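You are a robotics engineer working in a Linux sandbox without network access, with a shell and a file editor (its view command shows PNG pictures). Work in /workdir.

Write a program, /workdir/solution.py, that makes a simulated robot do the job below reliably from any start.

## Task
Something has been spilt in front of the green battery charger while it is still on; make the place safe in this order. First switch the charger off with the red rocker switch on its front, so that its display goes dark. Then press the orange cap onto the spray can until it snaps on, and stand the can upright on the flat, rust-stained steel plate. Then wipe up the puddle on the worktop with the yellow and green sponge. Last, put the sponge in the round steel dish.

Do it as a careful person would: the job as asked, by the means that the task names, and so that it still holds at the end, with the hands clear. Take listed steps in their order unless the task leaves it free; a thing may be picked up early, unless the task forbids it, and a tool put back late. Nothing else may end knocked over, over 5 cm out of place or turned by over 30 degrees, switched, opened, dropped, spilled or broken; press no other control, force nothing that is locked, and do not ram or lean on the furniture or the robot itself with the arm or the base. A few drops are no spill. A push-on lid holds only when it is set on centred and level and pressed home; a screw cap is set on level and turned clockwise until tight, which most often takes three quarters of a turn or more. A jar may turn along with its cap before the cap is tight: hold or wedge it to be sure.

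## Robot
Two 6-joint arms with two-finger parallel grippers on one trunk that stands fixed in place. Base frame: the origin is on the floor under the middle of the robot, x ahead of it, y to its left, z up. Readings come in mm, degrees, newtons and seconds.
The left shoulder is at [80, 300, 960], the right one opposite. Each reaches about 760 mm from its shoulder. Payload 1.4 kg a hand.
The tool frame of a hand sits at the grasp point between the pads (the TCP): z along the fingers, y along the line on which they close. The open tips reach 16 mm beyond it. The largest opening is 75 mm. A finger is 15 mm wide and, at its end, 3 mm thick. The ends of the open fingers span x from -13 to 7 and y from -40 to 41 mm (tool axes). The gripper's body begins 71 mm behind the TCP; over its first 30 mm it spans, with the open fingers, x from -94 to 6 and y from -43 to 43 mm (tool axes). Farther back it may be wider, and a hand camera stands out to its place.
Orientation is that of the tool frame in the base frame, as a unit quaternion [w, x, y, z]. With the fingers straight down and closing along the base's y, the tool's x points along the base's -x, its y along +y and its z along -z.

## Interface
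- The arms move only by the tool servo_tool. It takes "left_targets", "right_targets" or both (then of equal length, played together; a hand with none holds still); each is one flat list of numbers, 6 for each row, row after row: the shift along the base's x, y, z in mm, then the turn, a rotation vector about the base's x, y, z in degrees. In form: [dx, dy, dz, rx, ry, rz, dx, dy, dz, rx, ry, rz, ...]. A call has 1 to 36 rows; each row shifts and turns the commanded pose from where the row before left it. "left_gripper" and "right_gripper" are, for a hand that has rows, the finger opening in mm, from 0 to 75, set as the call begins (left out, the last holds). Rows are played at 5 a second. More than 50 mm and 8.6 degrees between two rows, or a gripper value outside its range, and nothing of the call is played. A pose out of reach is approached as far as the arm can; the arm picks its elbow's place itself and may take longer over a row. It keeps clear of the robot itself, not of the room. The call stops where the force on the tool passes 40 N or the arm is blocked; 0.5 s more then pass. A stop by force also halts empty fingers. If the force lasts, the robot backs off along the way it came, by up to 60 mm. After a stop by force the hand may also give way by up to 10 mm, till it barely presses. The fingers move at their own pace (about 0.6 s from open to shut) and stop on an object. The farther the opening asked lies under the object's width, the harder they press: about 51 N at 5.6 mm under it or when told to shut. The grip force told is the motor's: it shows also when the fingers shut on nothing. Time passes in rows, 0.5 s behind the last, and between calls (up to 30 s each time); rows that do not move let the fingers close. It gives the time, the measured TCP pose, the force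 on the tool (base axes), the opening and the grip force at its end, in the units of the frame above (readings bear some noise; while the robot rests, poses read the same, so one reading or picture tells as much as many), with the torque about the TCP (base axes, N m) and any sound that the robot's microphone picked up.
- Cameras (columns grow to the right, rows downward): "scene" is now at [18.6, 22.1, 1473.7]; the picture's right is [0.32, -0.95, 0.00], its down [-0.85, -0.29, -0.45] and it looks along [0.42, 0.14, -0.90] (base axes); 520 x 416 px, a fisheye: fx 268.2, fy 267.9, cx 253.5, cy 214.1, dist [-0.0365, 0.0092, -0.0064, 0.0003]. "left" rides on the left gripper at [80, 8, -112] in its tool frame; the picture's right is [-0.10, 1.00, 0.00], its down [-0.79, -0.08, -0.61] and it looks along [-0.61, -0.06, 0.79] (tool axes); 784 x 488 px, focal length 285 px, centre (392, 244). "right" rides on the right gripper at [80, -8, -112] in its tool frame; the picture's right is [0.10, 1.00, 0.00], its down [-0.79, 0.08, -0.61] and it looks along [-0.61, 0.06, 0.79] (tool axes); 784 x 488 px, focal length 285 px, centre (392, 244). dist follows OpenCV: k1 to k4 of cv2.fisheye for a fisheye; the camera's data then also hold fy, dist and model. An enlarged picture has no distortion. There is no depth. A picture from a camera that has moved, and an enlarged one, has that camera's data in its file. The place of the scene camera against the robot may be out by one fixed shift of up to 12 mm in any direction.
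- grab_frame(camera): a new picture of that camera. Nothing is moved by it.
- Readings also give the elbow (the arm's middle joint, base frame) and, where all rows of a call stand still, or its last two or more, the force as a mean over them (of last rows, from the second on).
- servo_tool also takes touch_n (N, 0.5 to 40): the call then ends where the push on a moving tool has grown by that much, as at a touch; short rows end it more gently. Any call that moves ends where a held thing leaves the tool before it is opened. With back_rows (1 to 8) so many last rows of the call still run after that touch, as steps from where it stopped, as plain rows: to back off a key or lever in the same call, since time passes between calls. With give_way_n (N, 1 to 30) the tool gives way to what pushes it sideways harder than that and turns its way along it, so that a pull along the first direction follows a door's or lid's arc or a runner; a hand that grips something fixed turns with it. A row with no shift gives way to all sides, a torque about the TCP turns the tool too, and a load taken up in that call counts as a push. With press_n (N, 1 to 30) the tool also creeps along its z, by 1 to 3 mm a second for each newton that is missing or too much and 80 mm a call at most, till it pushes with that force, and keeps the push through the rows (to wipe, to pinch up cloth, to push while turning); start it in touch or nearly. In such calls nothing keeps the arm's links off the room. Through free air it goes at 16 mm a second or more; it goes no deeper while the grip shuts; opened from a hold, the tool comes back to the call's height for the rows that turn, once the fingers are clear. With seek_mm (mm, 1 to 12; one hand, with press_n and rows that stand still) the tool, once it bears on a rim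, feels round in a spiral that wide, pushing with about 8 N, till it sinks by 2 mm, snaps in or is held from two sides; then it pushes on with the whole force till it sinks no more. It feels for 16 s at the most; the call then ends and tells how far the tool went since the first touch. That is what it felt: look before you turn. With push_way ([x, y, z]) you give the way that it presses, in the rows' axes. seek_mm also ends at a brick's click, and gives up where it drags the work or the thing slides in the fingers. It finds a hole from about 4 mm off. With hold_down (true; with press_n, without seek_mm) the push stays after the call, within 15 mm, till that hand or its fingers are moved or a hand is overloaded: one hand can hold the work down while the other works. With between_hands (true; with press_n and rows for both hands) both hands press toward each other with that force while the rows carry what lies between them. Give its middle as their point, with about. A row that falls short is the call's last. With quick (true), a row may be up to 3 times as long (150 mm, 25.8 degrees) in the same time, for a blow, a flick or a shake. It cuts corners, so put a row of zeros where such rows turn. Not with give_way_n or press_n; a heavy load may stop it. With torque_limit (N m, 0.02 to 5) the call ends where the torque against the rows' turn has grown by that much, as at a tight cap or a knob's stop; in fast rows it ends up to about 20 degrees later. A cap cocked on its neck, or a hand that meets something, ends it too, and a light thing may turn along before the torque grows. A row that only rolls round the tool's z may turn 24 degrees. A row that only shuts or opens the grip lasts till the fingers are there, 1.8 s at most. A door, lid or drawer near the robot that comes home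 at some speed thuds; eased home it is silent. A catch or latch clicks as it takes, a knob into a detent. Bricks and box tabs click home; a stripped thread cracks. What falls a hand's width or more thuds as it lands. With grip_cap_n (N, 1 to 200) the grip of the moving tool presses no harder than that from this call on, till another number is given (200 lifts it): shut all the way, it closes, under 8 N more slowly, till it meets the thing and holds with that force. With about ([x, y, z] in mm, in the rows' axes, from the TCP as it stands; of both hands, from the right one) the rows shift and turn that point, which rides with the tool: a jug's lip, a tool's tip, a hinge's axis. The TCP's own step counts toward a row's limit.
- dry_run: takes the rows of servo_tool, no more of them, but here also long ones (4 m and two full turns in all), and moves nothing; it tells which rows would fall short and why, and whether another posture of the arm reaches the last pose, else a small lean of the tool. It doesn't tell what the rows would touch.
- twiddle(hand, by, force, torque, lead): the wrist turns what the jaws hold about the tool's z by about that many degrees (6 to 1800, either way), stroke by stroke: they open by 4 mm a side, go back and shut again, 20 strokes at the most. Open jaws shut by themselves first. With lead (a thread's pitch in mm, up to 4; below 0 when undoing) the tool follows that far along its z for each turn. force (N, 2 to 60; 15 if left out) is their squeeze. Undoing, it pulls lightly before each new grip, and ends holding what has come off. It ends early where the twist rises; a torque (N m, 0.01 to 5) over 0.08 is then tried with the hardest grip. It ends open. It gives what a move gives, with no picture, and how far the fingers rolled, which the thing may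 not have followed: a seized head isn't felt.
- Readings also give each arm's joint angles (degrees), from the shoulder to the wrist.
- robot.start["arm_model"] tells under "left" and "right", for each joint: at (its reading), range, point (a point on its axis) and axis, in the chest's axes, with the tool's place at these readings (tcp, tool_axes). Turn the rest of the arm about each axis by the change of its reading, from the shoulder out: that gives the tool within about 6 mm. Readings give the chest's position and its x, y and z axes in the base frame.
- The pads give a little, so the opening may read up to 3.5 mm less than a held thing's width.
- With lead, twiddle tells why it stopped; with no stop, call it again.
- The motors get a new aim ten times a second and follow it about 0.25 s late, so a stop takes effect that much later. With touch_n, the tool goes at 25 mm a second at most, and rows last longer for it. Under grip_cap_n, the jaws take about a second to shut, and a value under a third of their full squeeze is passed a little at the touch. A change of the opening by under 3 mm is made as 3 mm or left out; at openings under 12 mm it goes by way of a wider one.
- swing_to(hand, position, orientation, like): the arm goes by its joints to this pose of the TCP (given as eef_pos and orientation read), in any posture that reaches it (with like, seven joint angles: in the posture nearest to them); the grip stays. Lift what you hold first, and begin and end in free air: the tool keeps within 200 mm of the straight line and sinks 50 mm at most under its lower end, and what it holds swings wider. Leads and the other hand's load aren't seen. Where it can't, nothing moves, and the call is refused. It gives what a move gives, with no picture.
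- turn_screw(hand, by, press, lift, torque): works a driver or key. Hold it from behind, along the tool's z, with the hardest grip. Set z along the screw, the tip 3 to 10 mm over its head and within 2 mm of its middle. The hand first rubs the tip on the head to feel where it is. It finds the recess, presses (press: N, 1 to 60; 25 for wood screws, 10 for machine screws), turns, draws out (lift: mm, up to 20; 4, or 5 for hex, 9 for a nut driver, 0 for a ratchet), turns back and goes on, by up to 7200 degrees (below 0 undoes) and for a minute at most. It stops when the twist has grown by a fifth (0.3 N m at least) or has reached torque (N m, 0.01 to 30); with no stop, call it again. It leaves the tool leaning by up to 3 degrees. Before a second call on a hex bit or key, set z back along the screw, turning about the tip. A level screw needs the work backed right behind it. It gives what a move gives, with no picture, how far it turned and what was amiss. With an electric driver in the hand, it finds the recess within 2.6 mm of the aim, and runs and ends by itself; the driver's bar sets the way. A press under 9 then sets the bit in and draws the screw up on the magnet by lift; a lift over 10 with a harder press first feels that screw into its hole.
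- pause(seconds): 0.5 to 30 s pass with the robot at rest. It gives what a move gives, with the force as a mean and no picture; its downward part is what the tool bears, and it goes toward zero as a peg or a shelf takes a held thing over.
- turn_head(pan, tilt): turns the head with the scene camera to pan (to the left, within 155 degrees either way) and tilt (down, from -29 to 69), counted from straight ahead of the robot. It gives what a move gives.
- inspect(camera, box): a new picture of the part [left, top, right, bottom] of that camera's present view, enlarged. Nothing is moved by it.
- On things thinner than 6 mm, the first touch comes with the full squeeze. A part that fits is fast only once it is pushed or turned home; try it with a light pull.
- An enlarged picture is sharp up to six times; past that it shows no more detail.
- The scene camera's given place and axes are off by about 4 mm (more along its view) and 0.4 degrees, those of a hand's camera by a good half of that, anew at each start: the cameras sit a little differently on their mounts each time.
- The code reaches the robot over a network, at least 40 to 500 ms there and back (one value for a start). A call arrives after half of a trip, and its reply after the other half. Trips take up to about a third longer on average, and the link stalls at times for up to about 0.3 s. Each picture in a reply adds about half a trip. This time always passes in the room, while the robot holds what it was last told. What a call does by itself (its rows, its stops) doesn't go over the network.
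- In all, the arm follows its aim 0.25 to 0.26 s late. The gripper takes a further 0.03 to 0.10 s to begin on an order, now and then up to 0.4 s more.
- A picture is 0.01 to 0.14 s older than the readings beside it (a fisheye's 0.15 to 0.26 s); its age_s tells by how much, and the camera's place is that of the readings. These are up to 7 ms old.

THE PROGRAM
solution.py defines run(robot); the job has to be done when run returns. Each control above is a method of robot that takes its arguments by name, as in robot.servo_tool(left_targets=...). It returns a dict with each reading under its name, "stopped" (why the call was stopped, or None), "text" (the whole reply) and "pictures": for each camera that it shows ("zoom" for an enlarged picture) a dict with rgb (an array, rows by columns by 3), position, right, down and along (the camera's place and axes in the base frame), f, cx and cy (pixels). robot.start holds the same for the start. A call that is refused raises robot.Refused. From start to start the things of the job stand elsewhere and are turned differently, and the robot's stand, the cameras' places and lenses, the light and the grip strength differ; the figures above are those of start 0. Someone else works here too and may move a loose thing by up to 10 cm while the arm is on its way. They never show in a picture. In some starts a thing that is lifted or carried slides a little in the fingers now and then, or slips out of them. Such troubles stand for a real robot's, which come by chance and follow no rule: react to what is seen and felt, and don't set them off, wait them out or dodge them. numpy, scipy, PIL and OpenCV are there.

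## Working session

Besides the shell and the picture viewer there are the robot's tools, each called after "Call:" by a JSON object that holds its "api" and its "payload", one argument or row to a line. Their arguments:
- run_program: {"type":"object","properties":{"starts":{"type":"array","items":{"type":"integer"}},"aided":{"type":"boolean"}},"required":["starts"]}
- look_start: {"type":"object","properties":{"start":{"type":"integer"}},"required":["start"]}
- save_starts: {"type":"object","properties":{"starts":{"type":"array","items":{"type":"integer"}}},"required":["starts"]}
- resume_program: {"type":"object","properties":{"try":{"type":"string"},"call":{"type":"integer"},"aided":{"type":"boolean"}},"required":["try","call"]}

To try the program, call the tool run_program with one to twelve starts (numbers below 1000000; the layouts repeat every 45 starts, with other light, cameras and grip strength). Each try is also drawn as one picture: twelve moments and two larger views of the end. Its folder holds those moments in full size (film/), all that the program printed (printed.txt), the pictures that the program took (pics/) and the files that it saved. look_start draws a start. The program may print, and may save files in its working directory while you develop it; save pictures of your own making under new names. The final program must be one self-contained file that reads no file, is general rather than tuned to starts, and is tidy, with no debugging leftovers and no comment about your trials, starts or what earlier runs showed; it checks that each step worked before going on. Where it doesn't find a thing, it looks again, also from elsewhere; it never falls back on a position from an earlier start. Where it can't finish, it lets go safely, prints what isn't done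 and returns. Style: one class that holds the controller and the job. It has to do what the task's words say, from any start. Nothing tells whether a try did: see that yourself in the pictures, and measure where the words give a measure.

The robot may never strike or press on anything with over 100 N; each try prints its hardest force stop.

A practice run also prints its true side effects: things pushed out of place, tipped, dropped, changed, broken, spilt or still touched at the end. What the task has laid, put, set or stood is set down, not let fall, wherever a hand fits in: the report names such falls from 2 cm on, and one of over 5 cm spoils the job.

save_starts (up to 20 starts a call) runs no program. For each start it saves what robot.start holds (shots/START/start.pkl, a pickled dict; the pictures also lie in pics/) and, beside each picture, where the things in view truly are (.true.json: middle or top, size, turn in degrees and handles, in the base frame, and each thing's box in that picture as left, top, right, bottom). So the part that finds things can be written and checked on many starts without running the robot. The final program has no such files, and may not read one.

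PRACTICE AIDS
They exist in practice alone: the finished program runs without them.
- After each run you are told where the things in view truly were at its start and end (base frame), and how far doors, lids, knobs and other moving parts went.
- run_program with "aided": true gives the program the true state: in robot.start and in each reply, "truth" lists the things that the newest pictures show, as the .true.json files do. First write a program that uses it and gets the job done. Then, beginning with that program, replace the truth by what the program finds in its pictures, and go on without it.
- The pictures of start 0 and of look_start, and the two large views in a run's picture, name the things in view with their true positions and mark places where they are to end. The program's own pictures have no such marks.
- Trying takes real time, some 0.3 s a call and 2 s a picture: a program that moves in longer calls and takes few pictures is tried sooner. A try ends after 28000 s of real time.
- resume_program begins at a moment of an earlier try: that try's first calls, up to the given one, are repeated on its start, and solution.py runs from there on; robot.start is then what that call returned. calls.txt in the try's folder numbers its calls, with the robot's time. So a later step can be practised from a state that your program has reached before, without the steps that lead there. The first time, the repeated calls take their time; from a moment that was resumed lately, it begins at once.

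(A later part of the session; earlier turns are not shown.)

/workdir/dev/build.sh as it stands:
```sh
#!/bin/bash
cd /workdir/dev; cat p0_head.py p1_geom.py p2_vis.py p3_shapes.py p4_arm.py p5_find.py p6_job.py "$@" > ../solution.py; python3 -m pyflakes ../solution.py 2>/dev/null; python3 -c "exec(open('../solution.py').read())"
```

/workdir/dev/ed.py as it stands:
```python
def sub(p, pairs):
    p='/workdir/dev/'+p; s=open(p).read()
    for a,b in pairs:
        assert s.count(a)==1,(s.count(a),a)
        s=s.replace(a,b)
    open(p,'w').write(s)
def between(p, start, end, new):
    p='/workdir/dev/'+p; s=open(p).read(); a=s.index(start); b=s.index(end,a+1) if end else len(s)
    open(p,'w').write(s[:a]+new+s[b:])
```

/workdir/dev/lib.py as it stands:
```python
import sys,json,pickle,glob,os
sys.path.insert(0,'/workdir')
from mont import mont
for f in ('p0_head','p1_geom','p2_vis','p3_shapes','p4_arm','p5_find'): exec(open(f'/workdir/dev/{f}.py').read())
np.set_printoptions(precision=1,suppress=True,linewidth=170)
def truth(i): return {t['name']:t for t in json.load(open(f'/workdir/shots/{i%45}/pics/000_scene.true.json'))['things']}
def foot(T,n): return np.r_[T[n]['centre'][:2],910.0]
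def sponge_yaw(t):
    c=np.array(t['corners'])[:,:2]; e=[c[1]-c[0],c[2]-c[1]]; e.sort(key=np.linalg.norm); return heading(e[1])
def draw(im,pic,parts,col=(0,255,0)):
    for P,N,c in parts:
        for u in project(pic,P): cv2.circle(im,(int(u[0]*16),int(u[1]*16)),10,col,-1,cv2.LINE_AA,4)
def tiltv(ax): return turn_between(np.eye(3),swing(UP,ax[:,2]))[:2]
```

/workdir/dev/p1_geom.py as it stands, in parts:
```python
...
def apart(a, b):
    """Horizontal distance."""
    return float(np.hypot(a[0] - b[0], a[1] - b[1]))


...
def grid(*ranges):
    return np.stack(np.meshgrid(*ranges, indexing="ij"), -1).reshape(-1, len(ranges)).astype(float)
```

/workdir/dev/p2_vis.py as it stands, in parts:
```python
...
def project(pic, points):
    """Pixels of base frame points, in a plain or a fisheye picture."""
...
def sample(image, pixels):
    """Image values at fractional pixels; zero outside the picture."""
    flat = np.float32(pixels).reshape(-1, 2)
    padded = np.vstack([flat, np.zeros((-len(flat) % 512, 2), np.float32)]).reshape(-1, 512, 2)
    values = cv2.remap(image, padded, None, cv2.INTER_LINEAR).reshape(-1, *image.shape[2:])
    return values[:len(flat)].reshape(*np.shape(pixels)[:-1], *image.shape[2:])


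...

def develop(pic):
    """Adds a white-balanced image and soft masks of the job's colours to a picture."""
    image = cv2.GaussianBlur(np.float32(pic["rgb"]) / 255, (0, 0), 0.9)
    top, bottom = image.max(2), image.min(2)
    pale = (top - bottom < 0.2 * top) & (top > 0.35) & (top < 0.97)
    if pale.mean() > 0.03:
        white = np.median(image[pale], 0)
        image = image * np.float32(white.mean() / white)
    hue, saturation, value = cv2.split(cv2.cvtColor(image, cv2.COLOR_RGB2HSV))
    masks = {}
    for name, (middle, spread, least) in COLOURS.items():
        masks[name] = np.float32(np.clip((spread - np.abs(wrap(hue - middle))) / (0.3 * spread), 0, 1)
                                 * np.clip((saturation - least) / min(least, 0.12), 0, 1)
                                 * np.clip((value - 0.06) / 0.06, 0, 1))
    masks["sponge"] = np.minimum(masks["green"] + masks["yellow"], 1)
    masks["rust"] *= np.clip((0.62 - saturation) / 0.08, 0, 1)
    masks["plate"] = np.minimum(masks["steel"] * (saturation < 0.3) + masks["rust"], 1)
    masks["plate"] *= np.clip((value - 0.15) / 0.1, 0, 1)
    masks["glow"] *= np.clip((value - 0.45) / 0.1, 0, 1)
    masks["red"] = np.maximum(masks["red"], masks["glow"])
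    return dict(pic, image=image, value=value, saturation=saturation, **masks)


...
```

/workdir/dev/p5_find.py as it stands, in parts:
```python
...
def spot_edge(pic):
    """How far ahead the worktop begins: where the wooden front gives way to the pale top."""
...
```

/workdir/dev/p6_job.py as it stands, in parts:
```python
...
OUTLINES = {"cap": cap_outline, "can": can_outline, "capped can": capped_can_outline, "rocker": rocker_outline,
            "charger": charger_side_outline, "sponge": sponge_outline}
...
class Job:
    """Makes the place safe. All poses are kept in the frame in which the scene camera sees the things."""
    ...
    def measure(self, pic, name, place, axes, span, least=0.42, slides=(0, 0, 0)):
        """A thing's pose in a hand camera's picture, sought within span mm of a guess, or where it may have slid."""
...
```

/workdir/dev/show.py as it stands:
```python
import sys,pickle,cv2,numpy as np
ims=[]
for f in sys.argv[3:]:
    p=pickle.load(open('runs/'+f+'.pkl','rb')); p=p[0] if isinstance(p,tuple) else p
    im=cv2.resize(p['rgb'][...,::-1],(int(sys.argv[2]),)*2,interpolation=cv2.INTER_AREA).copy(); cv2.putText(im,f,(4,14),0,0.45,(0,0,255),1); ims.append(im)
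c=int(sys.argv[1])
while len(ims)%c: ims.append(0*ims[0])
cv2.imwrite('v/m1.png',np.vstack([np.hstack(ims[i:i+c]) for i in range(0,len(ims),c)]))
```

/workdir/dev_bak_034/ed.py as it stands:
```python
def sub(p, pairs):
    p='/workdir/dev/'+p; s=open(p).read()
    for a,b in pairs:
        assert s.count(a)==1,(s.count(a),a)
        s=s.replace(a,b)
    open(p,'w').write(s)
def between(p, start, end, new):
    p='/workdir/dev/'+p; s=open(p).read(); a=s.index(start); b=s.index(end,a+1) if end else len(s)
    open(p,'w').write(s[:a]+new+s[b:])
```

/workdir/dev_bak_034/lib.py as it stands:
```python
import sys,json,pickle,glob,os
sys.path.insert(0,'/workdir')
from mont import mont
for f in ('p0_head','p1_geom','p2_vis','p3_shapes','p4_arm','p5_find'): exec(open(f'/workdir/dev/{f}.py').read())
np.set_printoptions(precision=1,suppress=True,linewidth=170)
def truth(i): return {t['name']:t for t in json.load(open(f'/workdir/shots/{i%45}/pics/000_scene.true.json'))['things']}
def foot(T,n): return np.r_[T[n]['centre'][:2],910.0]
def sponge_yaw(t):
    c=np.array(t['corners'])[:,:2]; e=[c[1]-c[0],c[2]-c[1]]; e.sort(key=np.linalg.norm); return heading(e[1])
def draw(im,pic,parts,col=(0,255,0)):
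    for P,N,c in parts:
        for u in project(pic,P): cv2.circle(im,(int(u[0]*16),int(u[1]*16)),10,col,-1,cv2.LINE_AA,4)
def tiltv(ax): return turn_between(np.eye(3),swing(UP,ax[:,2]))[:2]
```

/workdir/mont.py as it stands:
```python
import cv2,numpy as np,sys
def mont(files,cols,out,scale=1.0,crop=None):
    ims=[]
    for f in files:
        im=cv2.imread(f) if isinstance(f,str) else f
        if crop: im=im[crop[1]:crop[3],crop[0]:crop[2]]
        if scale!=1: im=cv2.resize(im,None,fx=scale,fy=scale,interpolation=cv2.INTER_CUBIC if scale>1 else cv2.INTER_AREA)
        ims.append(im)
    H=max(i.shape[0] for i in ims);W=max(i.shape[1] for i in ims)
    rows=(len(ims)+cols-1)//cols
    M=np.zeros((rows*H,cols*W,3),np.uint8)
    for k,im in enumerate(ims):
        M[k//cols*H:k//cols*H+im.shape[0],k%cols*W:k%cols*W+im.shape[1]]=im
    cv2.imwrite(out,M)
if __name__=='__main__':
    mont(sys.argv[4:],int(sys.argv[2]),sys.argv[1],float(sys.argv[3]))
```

View /workdir/v/m1.png

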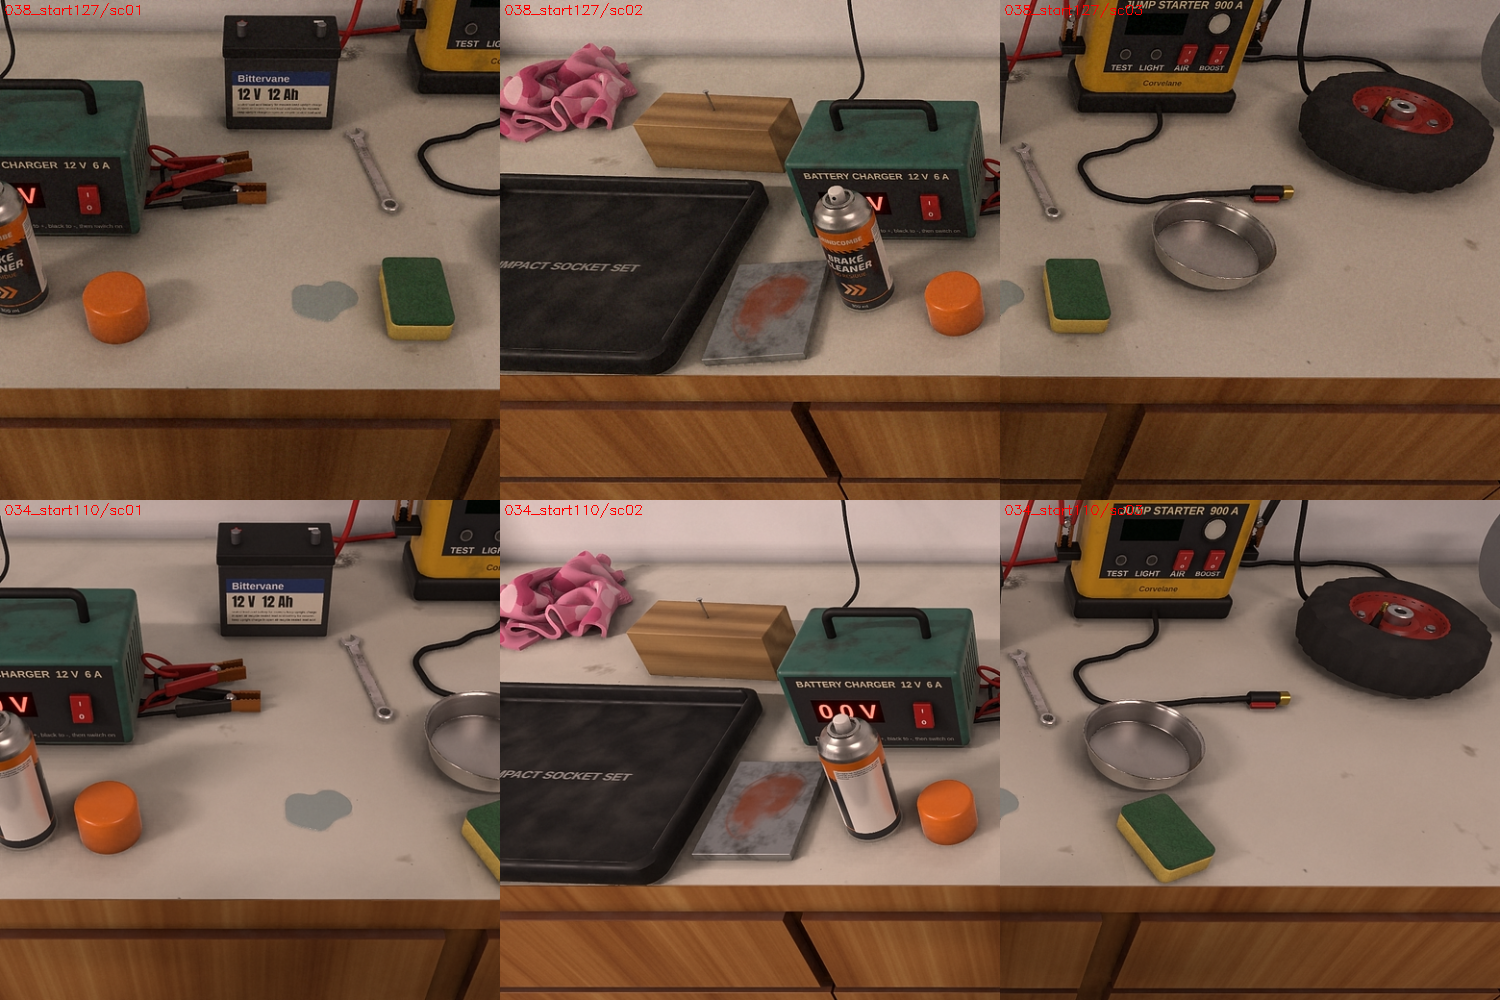

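```bash
cd /workdir && cp -r dev dev_bak_038 && python3 - <<'E'
exec(open('dev/ed.py').read())
sub('p2_vis.py',[('''def develop(pic):
    """Adds a white-balanced image and soft masks of the job's colours to a picture."""
    image = cv2.GaussianBlur(np.float32(pic["rgb"]) / 255, (0, 0), 0.9)
    top, bottom = image.max(2), image.min(2)
    pale = (top - bottom < 0.2 * top) & (top > 0.35) & (top < 0.97)
    if pale.mean() > 0.03:
        white = np.median(image[pale], 0)
        image = image * np.float32(white.mean() / white)
''','''def balanced(image):
    """The image with its pale surfaces made grey; what counts as pale is narrowed down as the cast goes."""
    colours, gains = image[::2, ::2].reshape(-1, 3), np.ones(3, np.float32)
    usable = (colours.max(1) > 0.3) & (colours.max(1) < 0.97)
    for tint in (0.4, 0.3, 0.2):
        pale = usable & (np.min(colours * gains, 1) > (1 - tint) * np.max(colours * gains, 1))
        if pale.mean() > 0.03:
            white = np.median(colours[pale], 0)
            gains = white.mean() / white
    return image * gains


def develop(pic):
    """Adds a white-balanced image and soft masks of the job's colours to a picture."""
    image = balanced(cv2.GaussianBlur(np.float32(pic["rgb"]) / 255, (0, 0), 0.9))
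''')])
E
cat > dev/an44.py <<'E'
exec(open('dev/lib.py').read())
import time
def oldbal(image):
    top, bottom = image.max(2), image.min(2)
    pale = (top - bottom < 0.2 * top) & (top > 0.35) & (top < 0.97)
    if pale.mean() > 0.03:
        white = np.median(image[pale], 0); image = image * np.float32(white.mean() / white)
    return image
rows=[]
for f in sorted(glob.glob('runs/03[68]_start*/*.pkl')+glob.glob('runs/034_start110/*.pkl')):
    b=os.path.basename(f)
    if b.startswith('held'): continue
    p=pickle.load(open(f,'rb')); p=p[0] if isinstance(p,tuple) else p
    im=cv2.GaussianBlur(np.float32(p['rgb'])/255,(0,0),0.9)
    g0=oldbal(im).sum((0,1))/im.sum((0,1)); g1=balanced(im).sum((0,1))/im.sum((0,1))
    rows.append((abs(np.log(g1[0]/g1[2])-np.log(g0[0]/g0[2])),np.log(g0[0]/g0[2]),np.log(g1[0]/g1[2]),f))
rows.sort(reverse=True)
print(len(rows)); a=np.array([r[0] for r in rows]); print(np.percentile(a,[50,90,95,99]).round(3).tolist())
n=0
for r in rows:
    if '127' in r[3] and 'sc' in r[3]: continue
    print('%.3f %.3f %.3f %s'%r); n+=1
    if n>30: break
E
python3 dev/an44.py
```

```text
Traceback (most recent call last):
  File "/workdir/dev/an44.py", line 14, in <module>
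    im=cv2.GaussianBlur(np.float32(p['rgb'])/255,(0,0),0.9)
                                   ~^^^^^^^
IndexError: only integers, slices (`:`), ellipsis (`...`), numpy.newaxis (`None`) and integer or boolean arrays are valid indices
```

```bash
cd /workdir && ls runs/038_start126 | head -80 | tr '\n' ' '; sed -i "s/if b.startswith('held'): continue/if not b.startswith(('sc','fit')): continue/" dev/an44.py; sed -i "s/p=p\[0\] if isinstance(p,tuple) else p/p=p[0] if isinstance(p,tuple) else p\n    if not isinstance(p,dict): print('odd',f); continue/" dev/an44.py; python3 dev/an44.py
```

```text
calls.txt film film.png fit06_rocker.jpg fit06_rocker.pkl fit08_rocker.jpg fit08_rocker.pkl fit09_charger.jpg fit09_charger.pkl fit14_cap.jpg fit14_cap.pkl fit16_cap.jpg fit16_cap.pkl fit18_cap.jpg fit18_cap.pkl fit19_cap.jpg fit19_cap.pkl fit20_cap.jpg fit20_cap.pkl fit21_can.jpg fit21_can.pkl fit22_cap.jpg fit22_cap.pkl fit23_can.jpg fit23_can.pkl fit24_cap.jpg fit24_cap.pkl fit25_can.jpg fit25_can.pkl fit33_cappedcan.jpg fit33_cappedcan.pkl fit35_cappedcan.jpg fit35_cappedcan.pkl fit37_cappedcan.jpg fit37_cappedcan.pkl fit38_cappedcan.jpg fit38_cappedcan.pkl fit39_cappedcan.jpg fit39_cappedcan.pkl fit40_cappedcan.jpg fit40_cappedcan.pkl fit41_cappedcan.jpg fit41_cappedcan.pkl fit43_cappedcan.jpg fit43_cappedcan.pkl fit55_sponge.jpg fit55_sponge.pkl fit57_sponge.jpg fit57_sponge.pkl fit59_sponge.jpg fit59_sponge.pkl held60.pkl held64.pkl held65.pkl held66.pkl held71.pkl held75.pkl log.txt pics printed.txt sc01.pkl sc02.pkl sc03.pkl sc04.pkl sc05.pkl sc07.pkl sc10.pkl sc11.pkl sc12.pkl sc13.pkl sc15.pkl sc17.pkl sc26.pkl sc27.pkl sc28.pkl sc29.pkl sc30.pkl sc31.pkl sc32.pkl sc34.pkl 1811
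[0.001, 0.012, 0.064, 0.284]
0.389 -0.050 0.339 runs/036_start114/fit06_rocker.pkl
0.374 -0.057 0.317 runs/036_start115/fit08_rocker.pkl
0.360 -0.055 0.304 runs/038_start126/fit08_rocker.pkl
0.263 0.000 0.263 runs/036_start121/fit08_rocker.pkl
0.247 0.000 -0.247 runs/034_start110/sc61.pkl
0.187 -0.116 0.071 runs/036_start122/fit08_rocker.pkl
0.155 -0.132 0.022 runs/038_start133/fit06_rocker.pkl
0.153 -0.043 0.111 runs/034_start110/fit06_rocker.pkl
0.137 -0.110 -0.247 runs/034_start110/sc54.pkl
0.128 -0.124 -0.252 runs/034_start110/sc27.pkl
0.120 -0.128 -0.248 runs/034_start110/sc45.pkl
0.119 -0.197 -0.316 runs/034_start110/sc49.pkl
0.104 -0.073 -0.177 runs/038_start135/fit56_sponge.pkl
0.100 -0.002 0.097 runs/036_start118/fit06_rocker.pkl
0.076 -0.102 -0.178 runs/038_start131/fit08_rocker.pkl
0.074 -0.164 -0.238 runs/034_start110/sc64.pkl
0.074 -0.186 -0.260 runs/036_start116/fit55_sponge.pkl
0.072 -0.163 -0.235 runs/034_start110/sc63.pkl
0.072 -0.164 -0.236 runs/034_start110/sc52.pkl
0.072 -0.164 -0.235 runs/034_start110/sc67.pkl
0.071 -0.164 -0.235 runs/034_start110/sc43.pkl
0.070 -0.191 -0.261 runs/036_start116/fit57_sponge.pkl
0.070 -0.182 -0.251 runs/034_start110/sc01.pkl
0.069 -0.183 -0.252 runs/034_start110/sc08.pkl
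0.067 0.015 0.082 runs/036_start114/fit08_rocker.pkl
0.066 -0.175 -0.241 runs/036_start116/fit53_sponge.pkl
0.066 -0.165 -0.231 runs/034_start110/sc09.pkl
0.066 -0.165 -0.231 runs/034_start110/sc02.pkl
0.066 -0.168 -0.234 runs/034_start110/sc10.pkl
0.065 -0.170 -0.236 runs/034_start110/sc53.pkl
0.065 -0.171 -0.236 runs/034_start110/sc44.pkl
```

```bash
cd /workdir && python3 dev/show.py 4 380 036_start114/fit06_rocker 036_start115/fit08_rocker 038_start126/fit08_rocker 036_start121/fit08_rocker 036_start122/fit08_rocker 038_start133/fit06_rocker 038_start135/fit56_sponge 034_start110/sc61
```

```text
(no output)
```

View /workdir/v/m1.png

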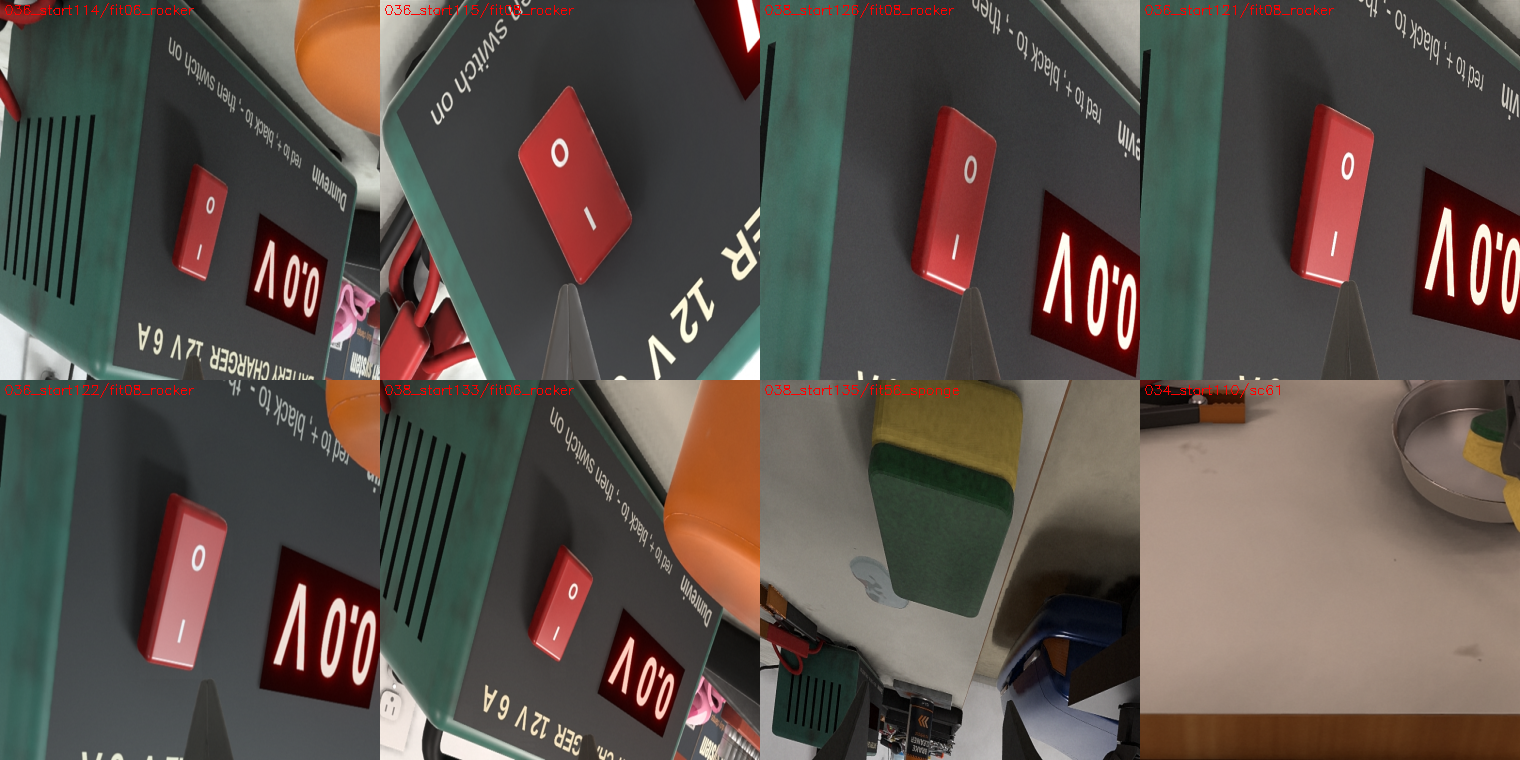

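```bash
cd /workdir && python3 - <<'E'
exec(open('dev/ed.py').read())
between('p2_vis.py','def balanced(image):','def develop(pic):','''def balanced(image):
    """The image with its pale surfaces made grey, whether the light is warm or cold."""
    colours, gains = image[::2, ::2].reshape(-1, 3), np.ones(3, np.float32)
    red, green, blue = np.log(colours + 0.001).T
    bright = (colours.max(1) > 0.3) & (colours.max(1) < 0.97)
    pale = bright & (np.abs(red - blue - 0.1) < 0.4) & (np.abs(green - (red + blue) / 2) < 0.09)
    for _ in range(3):
        if pale.mean() > 0.03:
            white = np.median(colours[pale], 0)
            gains = white.mean() / white
        pale = bright & (np.min(colours * gains, 1) > 0.8 * np.max(colours * gains, 1))
    return image * gains


''')
E
python3 dev/an44.py | grep -v start110; python3 - <<'E'
exec(open('/workdir/dev/lib.py').read())
import os; os.chdir('/workdir')
rows=[]
for d in sorted(glob.glob('runs/03[1-9]_start*')):
    try: p=pickle.load(open(d+'/sc01.pkl','rb'))
    except OSError: continue
    im=cv2.GaussianBlur(np.float32(p['rgb'])/255,(0,0),0.9); T=truth(int(d.split('start')[1])); sw=np.array(T['charger switch']['centre'])
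    P=sw*[1,1,0]+[0,0,910]+grid(np.arange(-190,-140,5),np.arange(-200,-100,5),[0])
    w=np.median(sample(im,project(p,P)),0); rows.append((np.log(w[0]/w[2]),np.log(w[1]/np.sqrt(w[0]*w[2])),w.max()))
a=np.array(rows); np.set_printoptions(precision=3); print(len(a),a.mean(0),a.std(0),a.min(0),a.max(0))
E
```

```text
1811
[0.001, 0.011, 0.058, 0.279]
0.187 -0.116 0.071 runs/036_start122/fit08_rocker.pkl
0.104 -0.073 -0.177 runs/038_start135/fit56_sponge.pkl
0.081 -0.102 -0.182 runs/038_start131/fit08_rocker.pkl
0.074 -0.186 -0.260 runs/036_start116/fit55_sponge.pkl
0.070 -0.191 -0.261 runs/036_start116/fit57_sponge.pkl
0.066 -0.175 -0.241 runs/036_start116/fit53_sponge.pkl
86 [0.064 0.025 0.628] [0.058 0.012 0.055] [-0.063 -0.021  0.468] [0.268 0.056 0.754]
```

```bash
cd /workdir && cat > dev/an45.py <<'E'
import os
os.environ['OMP_NUM_THREADS']='1'; os.environ['OPENBLAS_NUM_THREADS']='1'
exec(open('dev/lib.py').read())
cv2.setNumThreads(1)
from multiprocessing import Pool
SP={"charger": spot_charger, "can": spot_can, "cap": spot_cap, "plate": spot_plate, "sponge": spot_sponge, "dish": spot_dish}
def recast(p,dc,g,dg=0):
    rgb=np.float32(p['rgb'])*g*np.exp([dc/2-dg/3,2*dg/3,-dc/2-dg/3])
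    return dict(p,rgb=np.uint8(np.clip(rgb+0.5,0,255)))
def survey(ps):
    found={}; edge=None; wet=None
    for k,p in enumerate(ps):
        p=develop(p); edge=edge or spot_edge(p)
        for n,s in SP.items():
            r=s(p)
            if r and (n not in found or r[2]>found[n][2]): found[n]=r
    return found,edge
def job(d):
    ps=[pickle.load(open(d+f'/sc0{k}.pkl','rb')) for k in (1,2,3)]
    im=cv2.GaussianBlur(np.float32(ps[0]['rgb'])/255,(0,0),0.9); T=truth(int(d.split('start')[1])); sw=np.array(T['charger switch']['centre'])
    P=sw*[1,1,0]+[0,0,910]+grid(np.arange(-190,-140,5),np.arange(-200,-100,5),[0])
    w=np.median(sample(im,project(ps[0],P)),0); c0=np.log(w[0]/w[2])
    base,e0=survey(ps); out=[f"{d[5:]} base "+' '.join(f'{n}:{base[n][2]:.2f}' if n in base else n+':MISSING' for n in SP)+f' edge {e0}']
    for c,v in ((-0.2,0.62),(0.42,0.62),(0.35,0.38),(-0.12,0.38),(0.3,0.88)):
        f,e=survey([recast(p,c-c0,v/w.max()) for p in ps])
        bad=[n+':MISSING' if n not in f else f'{n}:{apart(f[n][0],base[n][0]):.0f}mm' for n in base if n not in f or apart(f[n][0],base[n][0])>4]
        if e is None or abs(e-e0)>6: bad.append(f'edge {e}')
        if bad: out.append(f'     cast {c} val {v} '+' '.join(bad))
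    return '\n'.join(out)
if __name__=='__main__':
    ds=sorted(sum((glob.glob('runs/'+a) for a in sys.argv[1:]),[]))
    with Pool(2) as P:
        for r in P.imap(job,ds): print(r,flush=True)
E
time python3 dev/an45.py '038_start*' '034_start110' '036_start*'
```

```text
034_start110 base charger:0.39 can:0.75 cap:1.00 plate:0.70 sponge:0.98 dish:0.58 edge 458.0
     cast 0.42 val 0.62 plate:5mm
     cast -0.12 val 0.38 charger:4mm
036_start114 base charger:0.39 can:0.75 cap:1.00 plate:0.85 sponge:0.90 dish:0.64 edge 464.0
036_start115 base charger:0.39 can:0.79 cap:1.00 plate:0.92 sponge:0.98 dish:0.62 edge 412.0
     cast 0.3 val 0.88 plate:5mm
036_start116 base charger:0.34 can:0.81 cap:1.00 plate:0.92 sponge:0.84 dish:0.58 edge 416.0
036_start117 base charger:0.36 can:0.85 cap:1.00 plate:0.91 sponge:0.96 dish:0.63 edge 500.0
036_start118 base charger:0.40 can:0.84 cap:1.00 plate:0.84 sponge:0.97 dish:0.65 edge 464.0
036_start119 base charger:0.38 can:0.83 cap:1.00 plate:0.93 sponge:0.99 dish:0.63 edge 466.0
036_start120 base charger:0.38 can:0.82 cap:1.00 plate:0.78 sponge:0.96 dish:0.61 edge 454.0
     cast -0.12 val 0.38 charger:4mm
036_start121 base charger:0.39 can:0.69 cap:1.00 plate:0.69 sponge:0.97 dish:0.59 edge 454.0
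036_start122 base charger:0.39 can:0.77 cap:1.00 plate:0.64 sponge:0.93 dish:0.65 edge 462.0
036_start123 base charger:0.39 can:0.82 cap:1.00 plate:0.93 sponge:0.94 dish:0.62 edge 416.0
036_start124 base charger:0.39 can:0.80 cap:1.00 plate:0.71 sponge:0.99 dish:0.61 edge 458.0
036_start125 base charger:0.36 can:0.85 cap:1.00 plate:0.69 sponge:0.96 dish:0.64 edge 518.0
     cast 0.35 val 0.38 plate:6mm
     cast -0.12 val 0.38 plate:6mm
038_start126 base charger:0.35 can:0.82 cap:1.00 plate:0.73 sponge:0.96 dish:0.60 edge 402.0
     cast 0.3 val 0.88 plate:4mm
038_start127 base charger:0.40 can:0.84 cap:1.00 plate:0.89 sponge:0.96 dish:0.60 edge 472.0
038_start128 base charger:0.38 can:0.87 cap:1.00 plate:0.91 sponge:0.92 dish:0.62 edge 464.0
038_start129 base charger:0.33 can:0.80 cap:1.00 plate:0.92 sponge:0.96 dish:0.58 edge 416.0
038_start130 base charger:0.38 can:0.79 cap:1.00 plate:0.75 sponge:0.96 dish:0.58 edge 512.0
038_start131 base charger:0.38 can:0.78 cap:1.00 plate:0.76 sponge:0.93 dish:0.65 edge 512.0
     cast 0.3 val 0.88 plate:5mm
038_start132 base charger:0.36 can:0.75 cap:1.00 plate:0.65 sponge:0.94 dish:0.61 edge 516.0
038_start133 base charger:0.37 can:0.75 cap:1.00 plate:0.69 sponge:0.96 dish:0.60 edge 520.0
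     cast -0.2 val 0.62 plate:6mm
     cast 0.42 val 0.62 plate:6mm
     cast 0.35 val 0.38 plate:6mm
     cast 0.3 val 0.88 plate:6mm
038_start134 base charger:0.39 can:0.75 cap:1.00 plate:0.64 sponge:0.98 dish:0.57 edge 510.0
038_start135 base charger:0.33 can:0.75 cap:1.00 plate:0.72 sponge:0.92 dish:0.57 edge 452.0
038_start136 base charger:0.39 can:0.79 cap:1.00 plate:0.82 sponge:0.94 dish:0.62 edge 466.0
038_start137 base charger:0.36 can:0.83 cap:1.00 plate:0.75 sponge:0.97 dish:0.63 edge 506.0
real	1m50.603s
user	3m28.523s
sys	0m2.934s
```

```bash
cd /workdir && cat > dev/an46.py <<'E'
import os
os.environ['OMP_NUM_THREADS']='1'; os.environ['OPENBLAS_NUM_THREADS']='1'
exec(open('dev/lib.py').read()); exec(open('dev/p6_job.py').read())
cv2.setNumThreads(1)
from multiprocessing import Pool
def recast(p,dc,g,dg=0):
    rgb=np.float32(p['rgb'])*g*np.exp([dc/2-dg/3,2*dg/3,-dc/2-dg/3])
    return dict(p,rgb=np.uint8(np.clip(rgb+0.5,0,255)))
_fit=fit; LAST=[None]
def fit(*a):
    LAST[0]=_fit(*a); return LAST[0]
def meas(p,name,place,axes,a,k):
    ok=True
    try: Job.measure(None,develop(p),name,place,axes,*a,**k)
    except RuntimeError: ok=False
    pl,ax,sh=LAST[0]; return pl+126*('can' in name)*ax[:,2],ax,sh,ok
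def job(f):
    p,name,place,axes,a,k=pickle.load(open(f,'rb'))
    b=meas(p,name,place,axes,a,k); out=[]
    for dc,g in ((-0.22,1),(0.22,1),(0.15,0.7),(-0.1,1.25)):
        r=meas(recast(p,dc,g),name,place,axes,a,k)
        out.append((np.linalg.norm(r[0]-b[0]),r[2],r[3]))
    return f,name,b[2],b[3],out
if __name__=='__main__':
    fs=sorted(sum((glob.glob('runs/'+a+'/fit*.pkl') for a in sys.argv[1:]),[]))
    with Pool(2) as P: R=P.map(job,fs,8)
    for n in OUTLINES:
        r=[x for x in R if x[1]==n]; d=np.array([[o[0] for o in x[4]] for x in r])
        print(n,len(r),'base fails',sum(not x[3] for x in r),'p50',np.median(d,0),'p95',np.percentile(d,95,0),'max',d.max(0))
    for x in R:
        if not x[3] or any(not o[2] or o[0]>5 for o in x[4]): print(x[0][5:],f'{x[2]:.2f}',x[3],' | '.join(f'{o[0]:.1f} {o[1]:.2f} {"" if o[2] else "FAIL"}' for o in x[4]))
E
time python3 dev/an46.py '038_start*' '036_start*'
```

```text
cap 168 base fails 0 p50 [0.  0.  0.1 0. ] p95 [0.2 0.2 1.1 0.4] max [ 3.3  4.8 10.   4.5]
can 72 base fails 0 p50 [0.  0.  0.3 0.2] p95 [0.  0.1 0.4 0.3] max [0.1 0.1 0.5 0.4]
capped can 214 base fails 2 p50 [0.  0.  0.1 0.2] p95 [5.7 4.3 9.6 8.9] max [11.4 11.4 19.  16.8]
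rocker 48 base fails 0 p50 [0.  0.  0.4 0.3] p95 [0.2 0.2 3.4 1. ] max [0.3 2.1 5.7 4.4]
charger 24 base fails 0 p50 [0.2 0.1 0.5 0.3] p95 [15.8  5.7 12.1  6.4] max [28.2  7.7 20.6 16.3]
sponge 87 base fails 0 p50 [0. 0. 0. 0.] p95 [0.1 0.1 1.7 0.1] max [0.5 0.4 3.9 3. ]
036_start114/fit39_cappedcan.pkl 0.64 True 0.4 0.66  | 0.1 0.66  | 6.4 0.61  | 1.8 0.67 
036_start114/fit40_cappedcan.pkl 0.67 True 0.2 0.67  | 0.8 0.66  | 8.6 0.61  | 1.1 0.64 
036_start115/fit37_cappedcan.pkl 0.60 True 0.1 0.60  | 0.2 0.57  | 9.9 0.59  | 0.3 0.66 
036_start115/fit38_cappedcan.pkl 0.57 True 0.0 0.56  | 0.0 0.57  | 10.9 0.57  | 3.1 0.67 
036_start115/fit39_cappedcan.pkl 0.61 True 0.4 0.62  | 0.7 0.60  | 5.1 0.51  | 0.1 0.66 
036_start115/fit40_cappedcan.pkl 0.53 True 11.4 0.55  | 11.4 0.56  | 0.7 0.54  | 3.8 0.58 
036_start115/fit41_cappedcan.pkl 0.42 False 0.0 0.38 FAIL | 0.0 0.41 FAIL | 15.0 0.57  | 1.7 0.61 
036_start115/fit43_cappedcan.pkl 0.36 False 0.0 0.37 FAIL | 0.1 0.38 FAIL | 13.7 0.54  | 2.0 0.44 
036_start116/fit09_charger.pkl 0.75 True 6.4 0.70  | 6.3 0.70  | 0.2 0.75  | 6.5 0.70 
036_start116/fit37_cappedcan.pkl 0.60 True 5.5 0.66  | 0.4 0.56  | 0.1 0.55  | 5.5 0.69 
036_start116/fit38_cappedcan.pkl 0.60 True 6.4 0.62  | 1.1 0.60  | 0.8 0.60  | 6.2 0.67 
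036_start116/fit39_cappedcan.pkl 0.61 True 0.0 0.63  | 0.3 0.61  | 8.0 0.58  | 0.0 0.63 
036_start117/fit09_charger.pkl 0.81 True 0.5 0.81  | 0.1 0.82  | 11.1 0.83  | 0.2 0.83 
036_start117/fit37_cappedcan.pkl 0.64 True 0.0 0.65  | 0.0 0.65  | 0.1 0.61  | 6.1 0.64 
036_start117/fit38_cappedcan.pkl 0.67 True 0.4 0.68  | 0.1 0.66  | 1.6 0.66  | 5.3 0.69 
036_start117/fit40_cappedcan.pkl 0.65 True 1.2 0.69  | 0.0 0.64  | 0.0 0.65  | 8.8 0.76 
036_start117/fit41_cappedcan.pkl 0.67 True 0.1 0.69  | 0.1 0.67  | 0.1 0.69  | 8.9 0.73 
036_start118/fit38_cappedcan.pkl 0.53 True 0.1 0.55  | 0.1 0.53  | 16.0 0.47  | 2.4 0.59 
036_start119/fit49_cappedcan.pkl 0.62 True 8.2 0.67  | 4.1 0.66  | 0.1 0.58  | 3.0 0.66 
036_start119/fit50_cappedcan.pkl 0.64 True 1.7 0.67  | 0.2 0.65  | 7.2 0.58  | 2.0 0.68 
036_start119/fit51_cappedcan.pkl 0.61 True 0.0 0.62  | 0.0 0.62  | 0.2 0.59  | 6.0 0.75 
036_start119/fit52_cappedcan.pkl 0.58 True 0.0 0.59  | 0.0 0.58  | 0.1 0.58  | 9.2 0.74 
036_start119/fit53_cappedcan.pkl 0.61 True 0.0 0.62  | 0.0 0.61  | 0.1 0.58  | 8.3 0.68 
036_start119/fit55_cappedcan.pkl 0.58 True 0.0 0.58  | 0.0 0.58  | 6.3 0.61  | 6.4 0.69 
036_start120/fit22_cap.pkl 0.45 True 0.1 0.45  | 0.0 0.45  | 0.0 0.48  | 4.5 0.39 FAIL
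036_start120/fit45_cappedcan.pkl 0.54 True 6.9 0.56  | 9.8 0.54  | 9.6 0.52  | 9.7 0.59 
036_start121/fit09_charger.pkl 0.81 True 0.1 0.82  | 0.1 0.82  | 10.3 0.81  | 0.8 0.83 
036_start121/fit37_cappedcan.pkl 0.68 True 0.0 0.69  | 0.3 0.68  | 0.9 0.63  | 8.1 0.64 
036_start121/fit38_cappedcan.pkl 0.70 True 3.4 0.68  | 1.6 0.64  | 0.1 0.66  | 6.0 0.71 
036_start121/fit39_cappedcan.pkl 0.65 True 0.0 0.65  | 0.2 0.64  | 9.0 0.68  | 1.2 0.73 
036_start121/fit42_cappedcan.pkl 0.66 True 8.3 0.69  | 8.3 0.64  | 0.1 0.64  | 8.3 0.70 
036_start121/fit43_cappedcan.pkl 0.65 True 0.1 0.65  | 0.0 0.64  | 0.1 0.65  | 9.4 0.69 
036_start122/fit09_charger.pkl 0.56 True 8.3 0.89  | 0.4 0.55  | 0.4 0.55  | 0.1 0.56 
036_start122/fit41_cappedcan.pkl 0.71 True 1.1 0.71  | 0.1 0.72  | 0.1 0.72  | 9.6 0.68 
036_start122/fit42_cappedcan.pkl 0.64 True 0.0 0.64  | 0.0 0.64  | 8.2 0.69  | 0.1 0.65 
036_start122/fit44_cappedcan.pkl 0.64 True 0.0 0.64  | 0.0 0.65  | 8.7 0.70  | 0.0 0.65 
036_start123/fit09_charger.pkl 0.91 True 0.0 0.91  | 0.1 0.90  | 0.5 0.91  | 16.3 0.53 
036_start123/fit37_cappedcan.pkl 0.64 True 0.5 0.66  | 0.3 0.65  | 8.2 0.61  | 3.8 0.69 
036_start123/fit38_cappedcan.pkl 0.62 True 9.3 0.61  | 9.2 0.61  | 0.2 0.59  | 0.1 0.69 
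036_start123/fit39_cappedcan.pkl 0.66 True 0.0 0.66  | 0.0 0.67  | 0.3 0.61  | 7.2 0.71 
036_start123/fit40_cappedcan.pkl 0.66 True 0.1 0.64  | 0.0 0.65  | 7.1 0.62  | 0.9 0.64 
036_start123/fit41_cappedcan.pkl 0.71 True 0.2 0.71  | 0.1 0.72  | 6.7 0.62  | 7.0 0.67 
036_start123/fit42_cappedcan.pkl 0.66 True 0.0 0.66  | 0.1 0.66  | 0.1 0.67  | 6.9 0.63 
036_start123/fit44_cappedcan.pkl 0.61 True 0.0 0.63  | 7.0 0.69  | 0.1 0.61  | 0.1 0.62 
036_start124/fit24_cap.pkl 0.58 True 0.0 0.58  | 0.0 0.58  | 10.0 0.26 FAIL | 0.2 0.57 
036_start124/fit41_cappedcan.pkl 0.65 True 0.6 0.65  | 0.1 0.65  | 4.2 0.58  | 9.5 0.58 
036_start125/fit37_cappedcan.pkl 0.70 True 0.3 0.69  | 0.5 0.69  | 7.5 0.65  | 0.5 0.69 
036_start125/fit38_cappedcan.pkl 0.63 True 7.4 0.65  | 0.0 0.62  | 0.1 0.61  | 0.1 0.66 
036_start125/fit39_cappedcan.pkl 0.62 True 0.0 0.61  | 0.0 0.62  | 0.1 0.58  | 7.2 0.62 
036_start125/fit40_cappedcan.pkl 0.64 True 0.2 0.64  | 0.2 0.63  | 6.5 0.60  | 5.4 0.69 
036_start125/fit41_cappedcan.pkl 0.67 True 0.4 0.66  | 0.9 0.67  | 6.4 0.59  | 2.2 0.68 
036_start125/fit42_cappedcan.pkl 0.66 True 0.4 0.64  | 0.4 0.63  | 6.2 0.59  | 0.1 0.64 
038_start126/fit38_cappedcan.pkl 0.63 True 0.2 0.63  | 0.1 0.62  | 5.2 0.63  | 5.3 0.66 
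038_start126/fit39_cappedcan.pkl 0.61 True 5.2 0.61  | 0.0 0.61  | 0.1 0.61  | 5.3 0.66 
038_start126/fit40_cappedcan.pkl 0.66 True 0.0 0.65  | 0.0 0.66  | 9.2 0.67  | 0.1 0.71 
038_start126/fit41_cappedcan.pkl 0.64 True 0.0 0.66  | 0.1 0.64  | 5.7 0.66  | 5.6 0.69 
038_start126/fit43_cappedcan.pkl 0.65 True 0.0 0.65  | 0.0 0.65  | 10.2 0.60  | 5.4 0.65 
038_start127/fit09_charger.pkl 0.81 True 17.1 0.41  | 7.7 0.90  | 20.6 0.38  | 5.6 0.89 
038_start128/fit37_cappedcan.pkl 0.60 True 0.5 0.64  | 1.6 0.66  | 8.2 0.61  | 1.6 0.68 
038_start128/fit38_cappedcan.pkl 0.62 True 0.0 0.63  | 0.0 0.62  | 0.1 0.61  | 5.7 0.68 
038_start128/fit39_cappedcan.pkl 0.61 True 0.0 0.61  | 0.0 0.61  | 0.0 0.60  | 11.0 0.74 
038_start128/fit41_cappedcan.pkl 0.64 True 0.0 0.63  | 0.0 0.64  | 6.4 0.63  | 0.1 0.64 
038_start128/fit44_cappedcan.pkl 0.59 True 7.1 0.63  | 0.1 0.60  | 10.4 0.57  | 0.1 0.61 
038_start129/fit09_charger.pkl 0.72 True 0.2 0.73  | 0.1 0.72  | 7.1 0.86  | 0.7 0.74 
038_start129/fit37_cappedcan.pkl 0.65 True 0.0 0.67  | 0.0 0.67  | 0.1 0.64  | 7.7 0.76 
038_start130/fit37_cappedcan.pkl 0.56 True 0.0 0.57  | 0.0 0.57  | 9.9 0.58  | 0.1 0.60 
038_start130/fit38_cappedcan.pkl 0.53 True 6.6 0.57  | 7.1 0.56  | 7.2 0.57  | 6.6 0.61 
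038_start130/fit39_cappedcan.pkl 0.55 True 0.0 0.53  | 5.9 0.58  | 6.2 0.58  | 0.1 0.58 
038_start130/fit40_cappedcan.pkl 0.52 True 5.4 0.53  | 5.1 0.52  | 6.0 0.51  | 5.7 0.55 
038_start130/fit41_cappedcan.pkl 0.50 True 0.0 0.50  | 0.1 0.50  | 5.6 0.52  | 0.1 0.57 
038_start131/fit39_cappedcan.pkl 0.64 True 0.1 0.63  | 7.2 0.58  | 0.1 0.62  | 4.1 0.69 
038_start131/fit41_cappedcan.pkl 0.63 True 2.1 0.63  | 0.3 0.60  | 4.0 0.56  | 8.1 0.63 
038_start131/fit42_cappedcan.pkl 0.62 True 0.1 0.63  | 0.0 0.63  | 0.2 0.61  | 7.4 0.69 
038_start131/fit44_cappedcan.pkl 0.60 True 6.4 0.65  | 0.1 0.60  | 0.1 0.60  | 6.9 0.65 
038_start132/fit22_cap.pkl 0.46 True 0.0 0.46  | 0.0 0.46  | 0.1 0.46  | 0.1 0.38 FAIL
038_start132/fit37_cappedcan.pkl 0.66 True 0.0 0.64  | 0.0 0.65  | 0.1 0.64  | 8.0 0.77 
038_start132/fit38_cappedcan.pkl 0.73 True 6.1 0.68  | 0.2 0.73  | 5.9 0.64  | 0.0 0.75 
038_start133/fit06_rocker.pkl 1.00 True 0.1 1.00  | 0.1 1.00  | 5.7 1.00  | 0.2 1.00 
038_start133/fit39_cappedcan.pkl 0.58 True 0.0 0.57  | 0.0 0.57  | 0.1 0.58  | 8.0 0.61 
038_start134/fit09_charger.pkl 0.78 True 28.2 0.56  | 0.6 0.78  | 12.3 0.76  | 0.2 0.79 
038_start135/fit39_cappedcan.pkl 0.67 True 0.1 0.67  | 0.0 0.63  | 9.4 0.57  | 3.9 0.69 
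038_start135/fit41_cappedcan.pkl 0.69 True 0.1 0.68  | 0.1 0.68  | 9.6 0.61  | 9.8 0.64 
038_start135/fit42_cappedcan.pkl 0.63 True 0.0 0.63  | 0.0 0.63  | 9.7 0.70  | 0.0 0.66 
038_start135/fit44_cappedcan.pkl 0.70 True 0.1 0.70  | 0.1 0.70  | 0.5 0.68  | 9.4 0.66 
038_start136/fit38_cappedcan.pkl 0.65 True 0.1 0.65  | 0.4 0.63  | 0.3 0.60  | 8.2 0.68 
038_start136/fit41_cappedcan.pkl 0.69 True 2.9 0.68  | 0.1 0.69  | 0.1 0.68  | 8.6 0.68 
038_start137/fit37_cappedcan.pkl 0.50 True 2.1 0.49  | 2.9 0.45  | 2.5 0.48  | 9.1 0.54 
038_start137/fit38_cappedcan.pkl 0.47 True 1.1 0.48  | 0.2 0.47  | 3.5 0.52  | 7.8 0.58 
038_start137/fit39_cappedcan.pkl 0.52 True 2.3 0.47  | 1.7 0.50  | 6.6 0.47  | 6.3 0.51 
038_start137/fit40_cappedcan.pkl 0.62 True 0.3 0.62  | 11.3 0.46  | 3.4 0.52  | 16.8 0.55 
038_start137/fit41_cappedcan.pkl 0.51 True 0.0 0.51  | 0.1 0.51  | 17.4 0.48  | 0.1 0.53 
038_start137/fit42_cappedcan.pkl 0.48 True 3.1 0.51  | 0.1 0.50  | 19.0 0.53  | 3.1 0.52 
038_start137/fit44_cappedcan.pkl 0.50 True 0.8 0.53  | 0.5 0.50  | 8.0 0.53  | 11.6 0.47 
real	3m1.635s
user	5m46.051s
sys	0m9.569s
```

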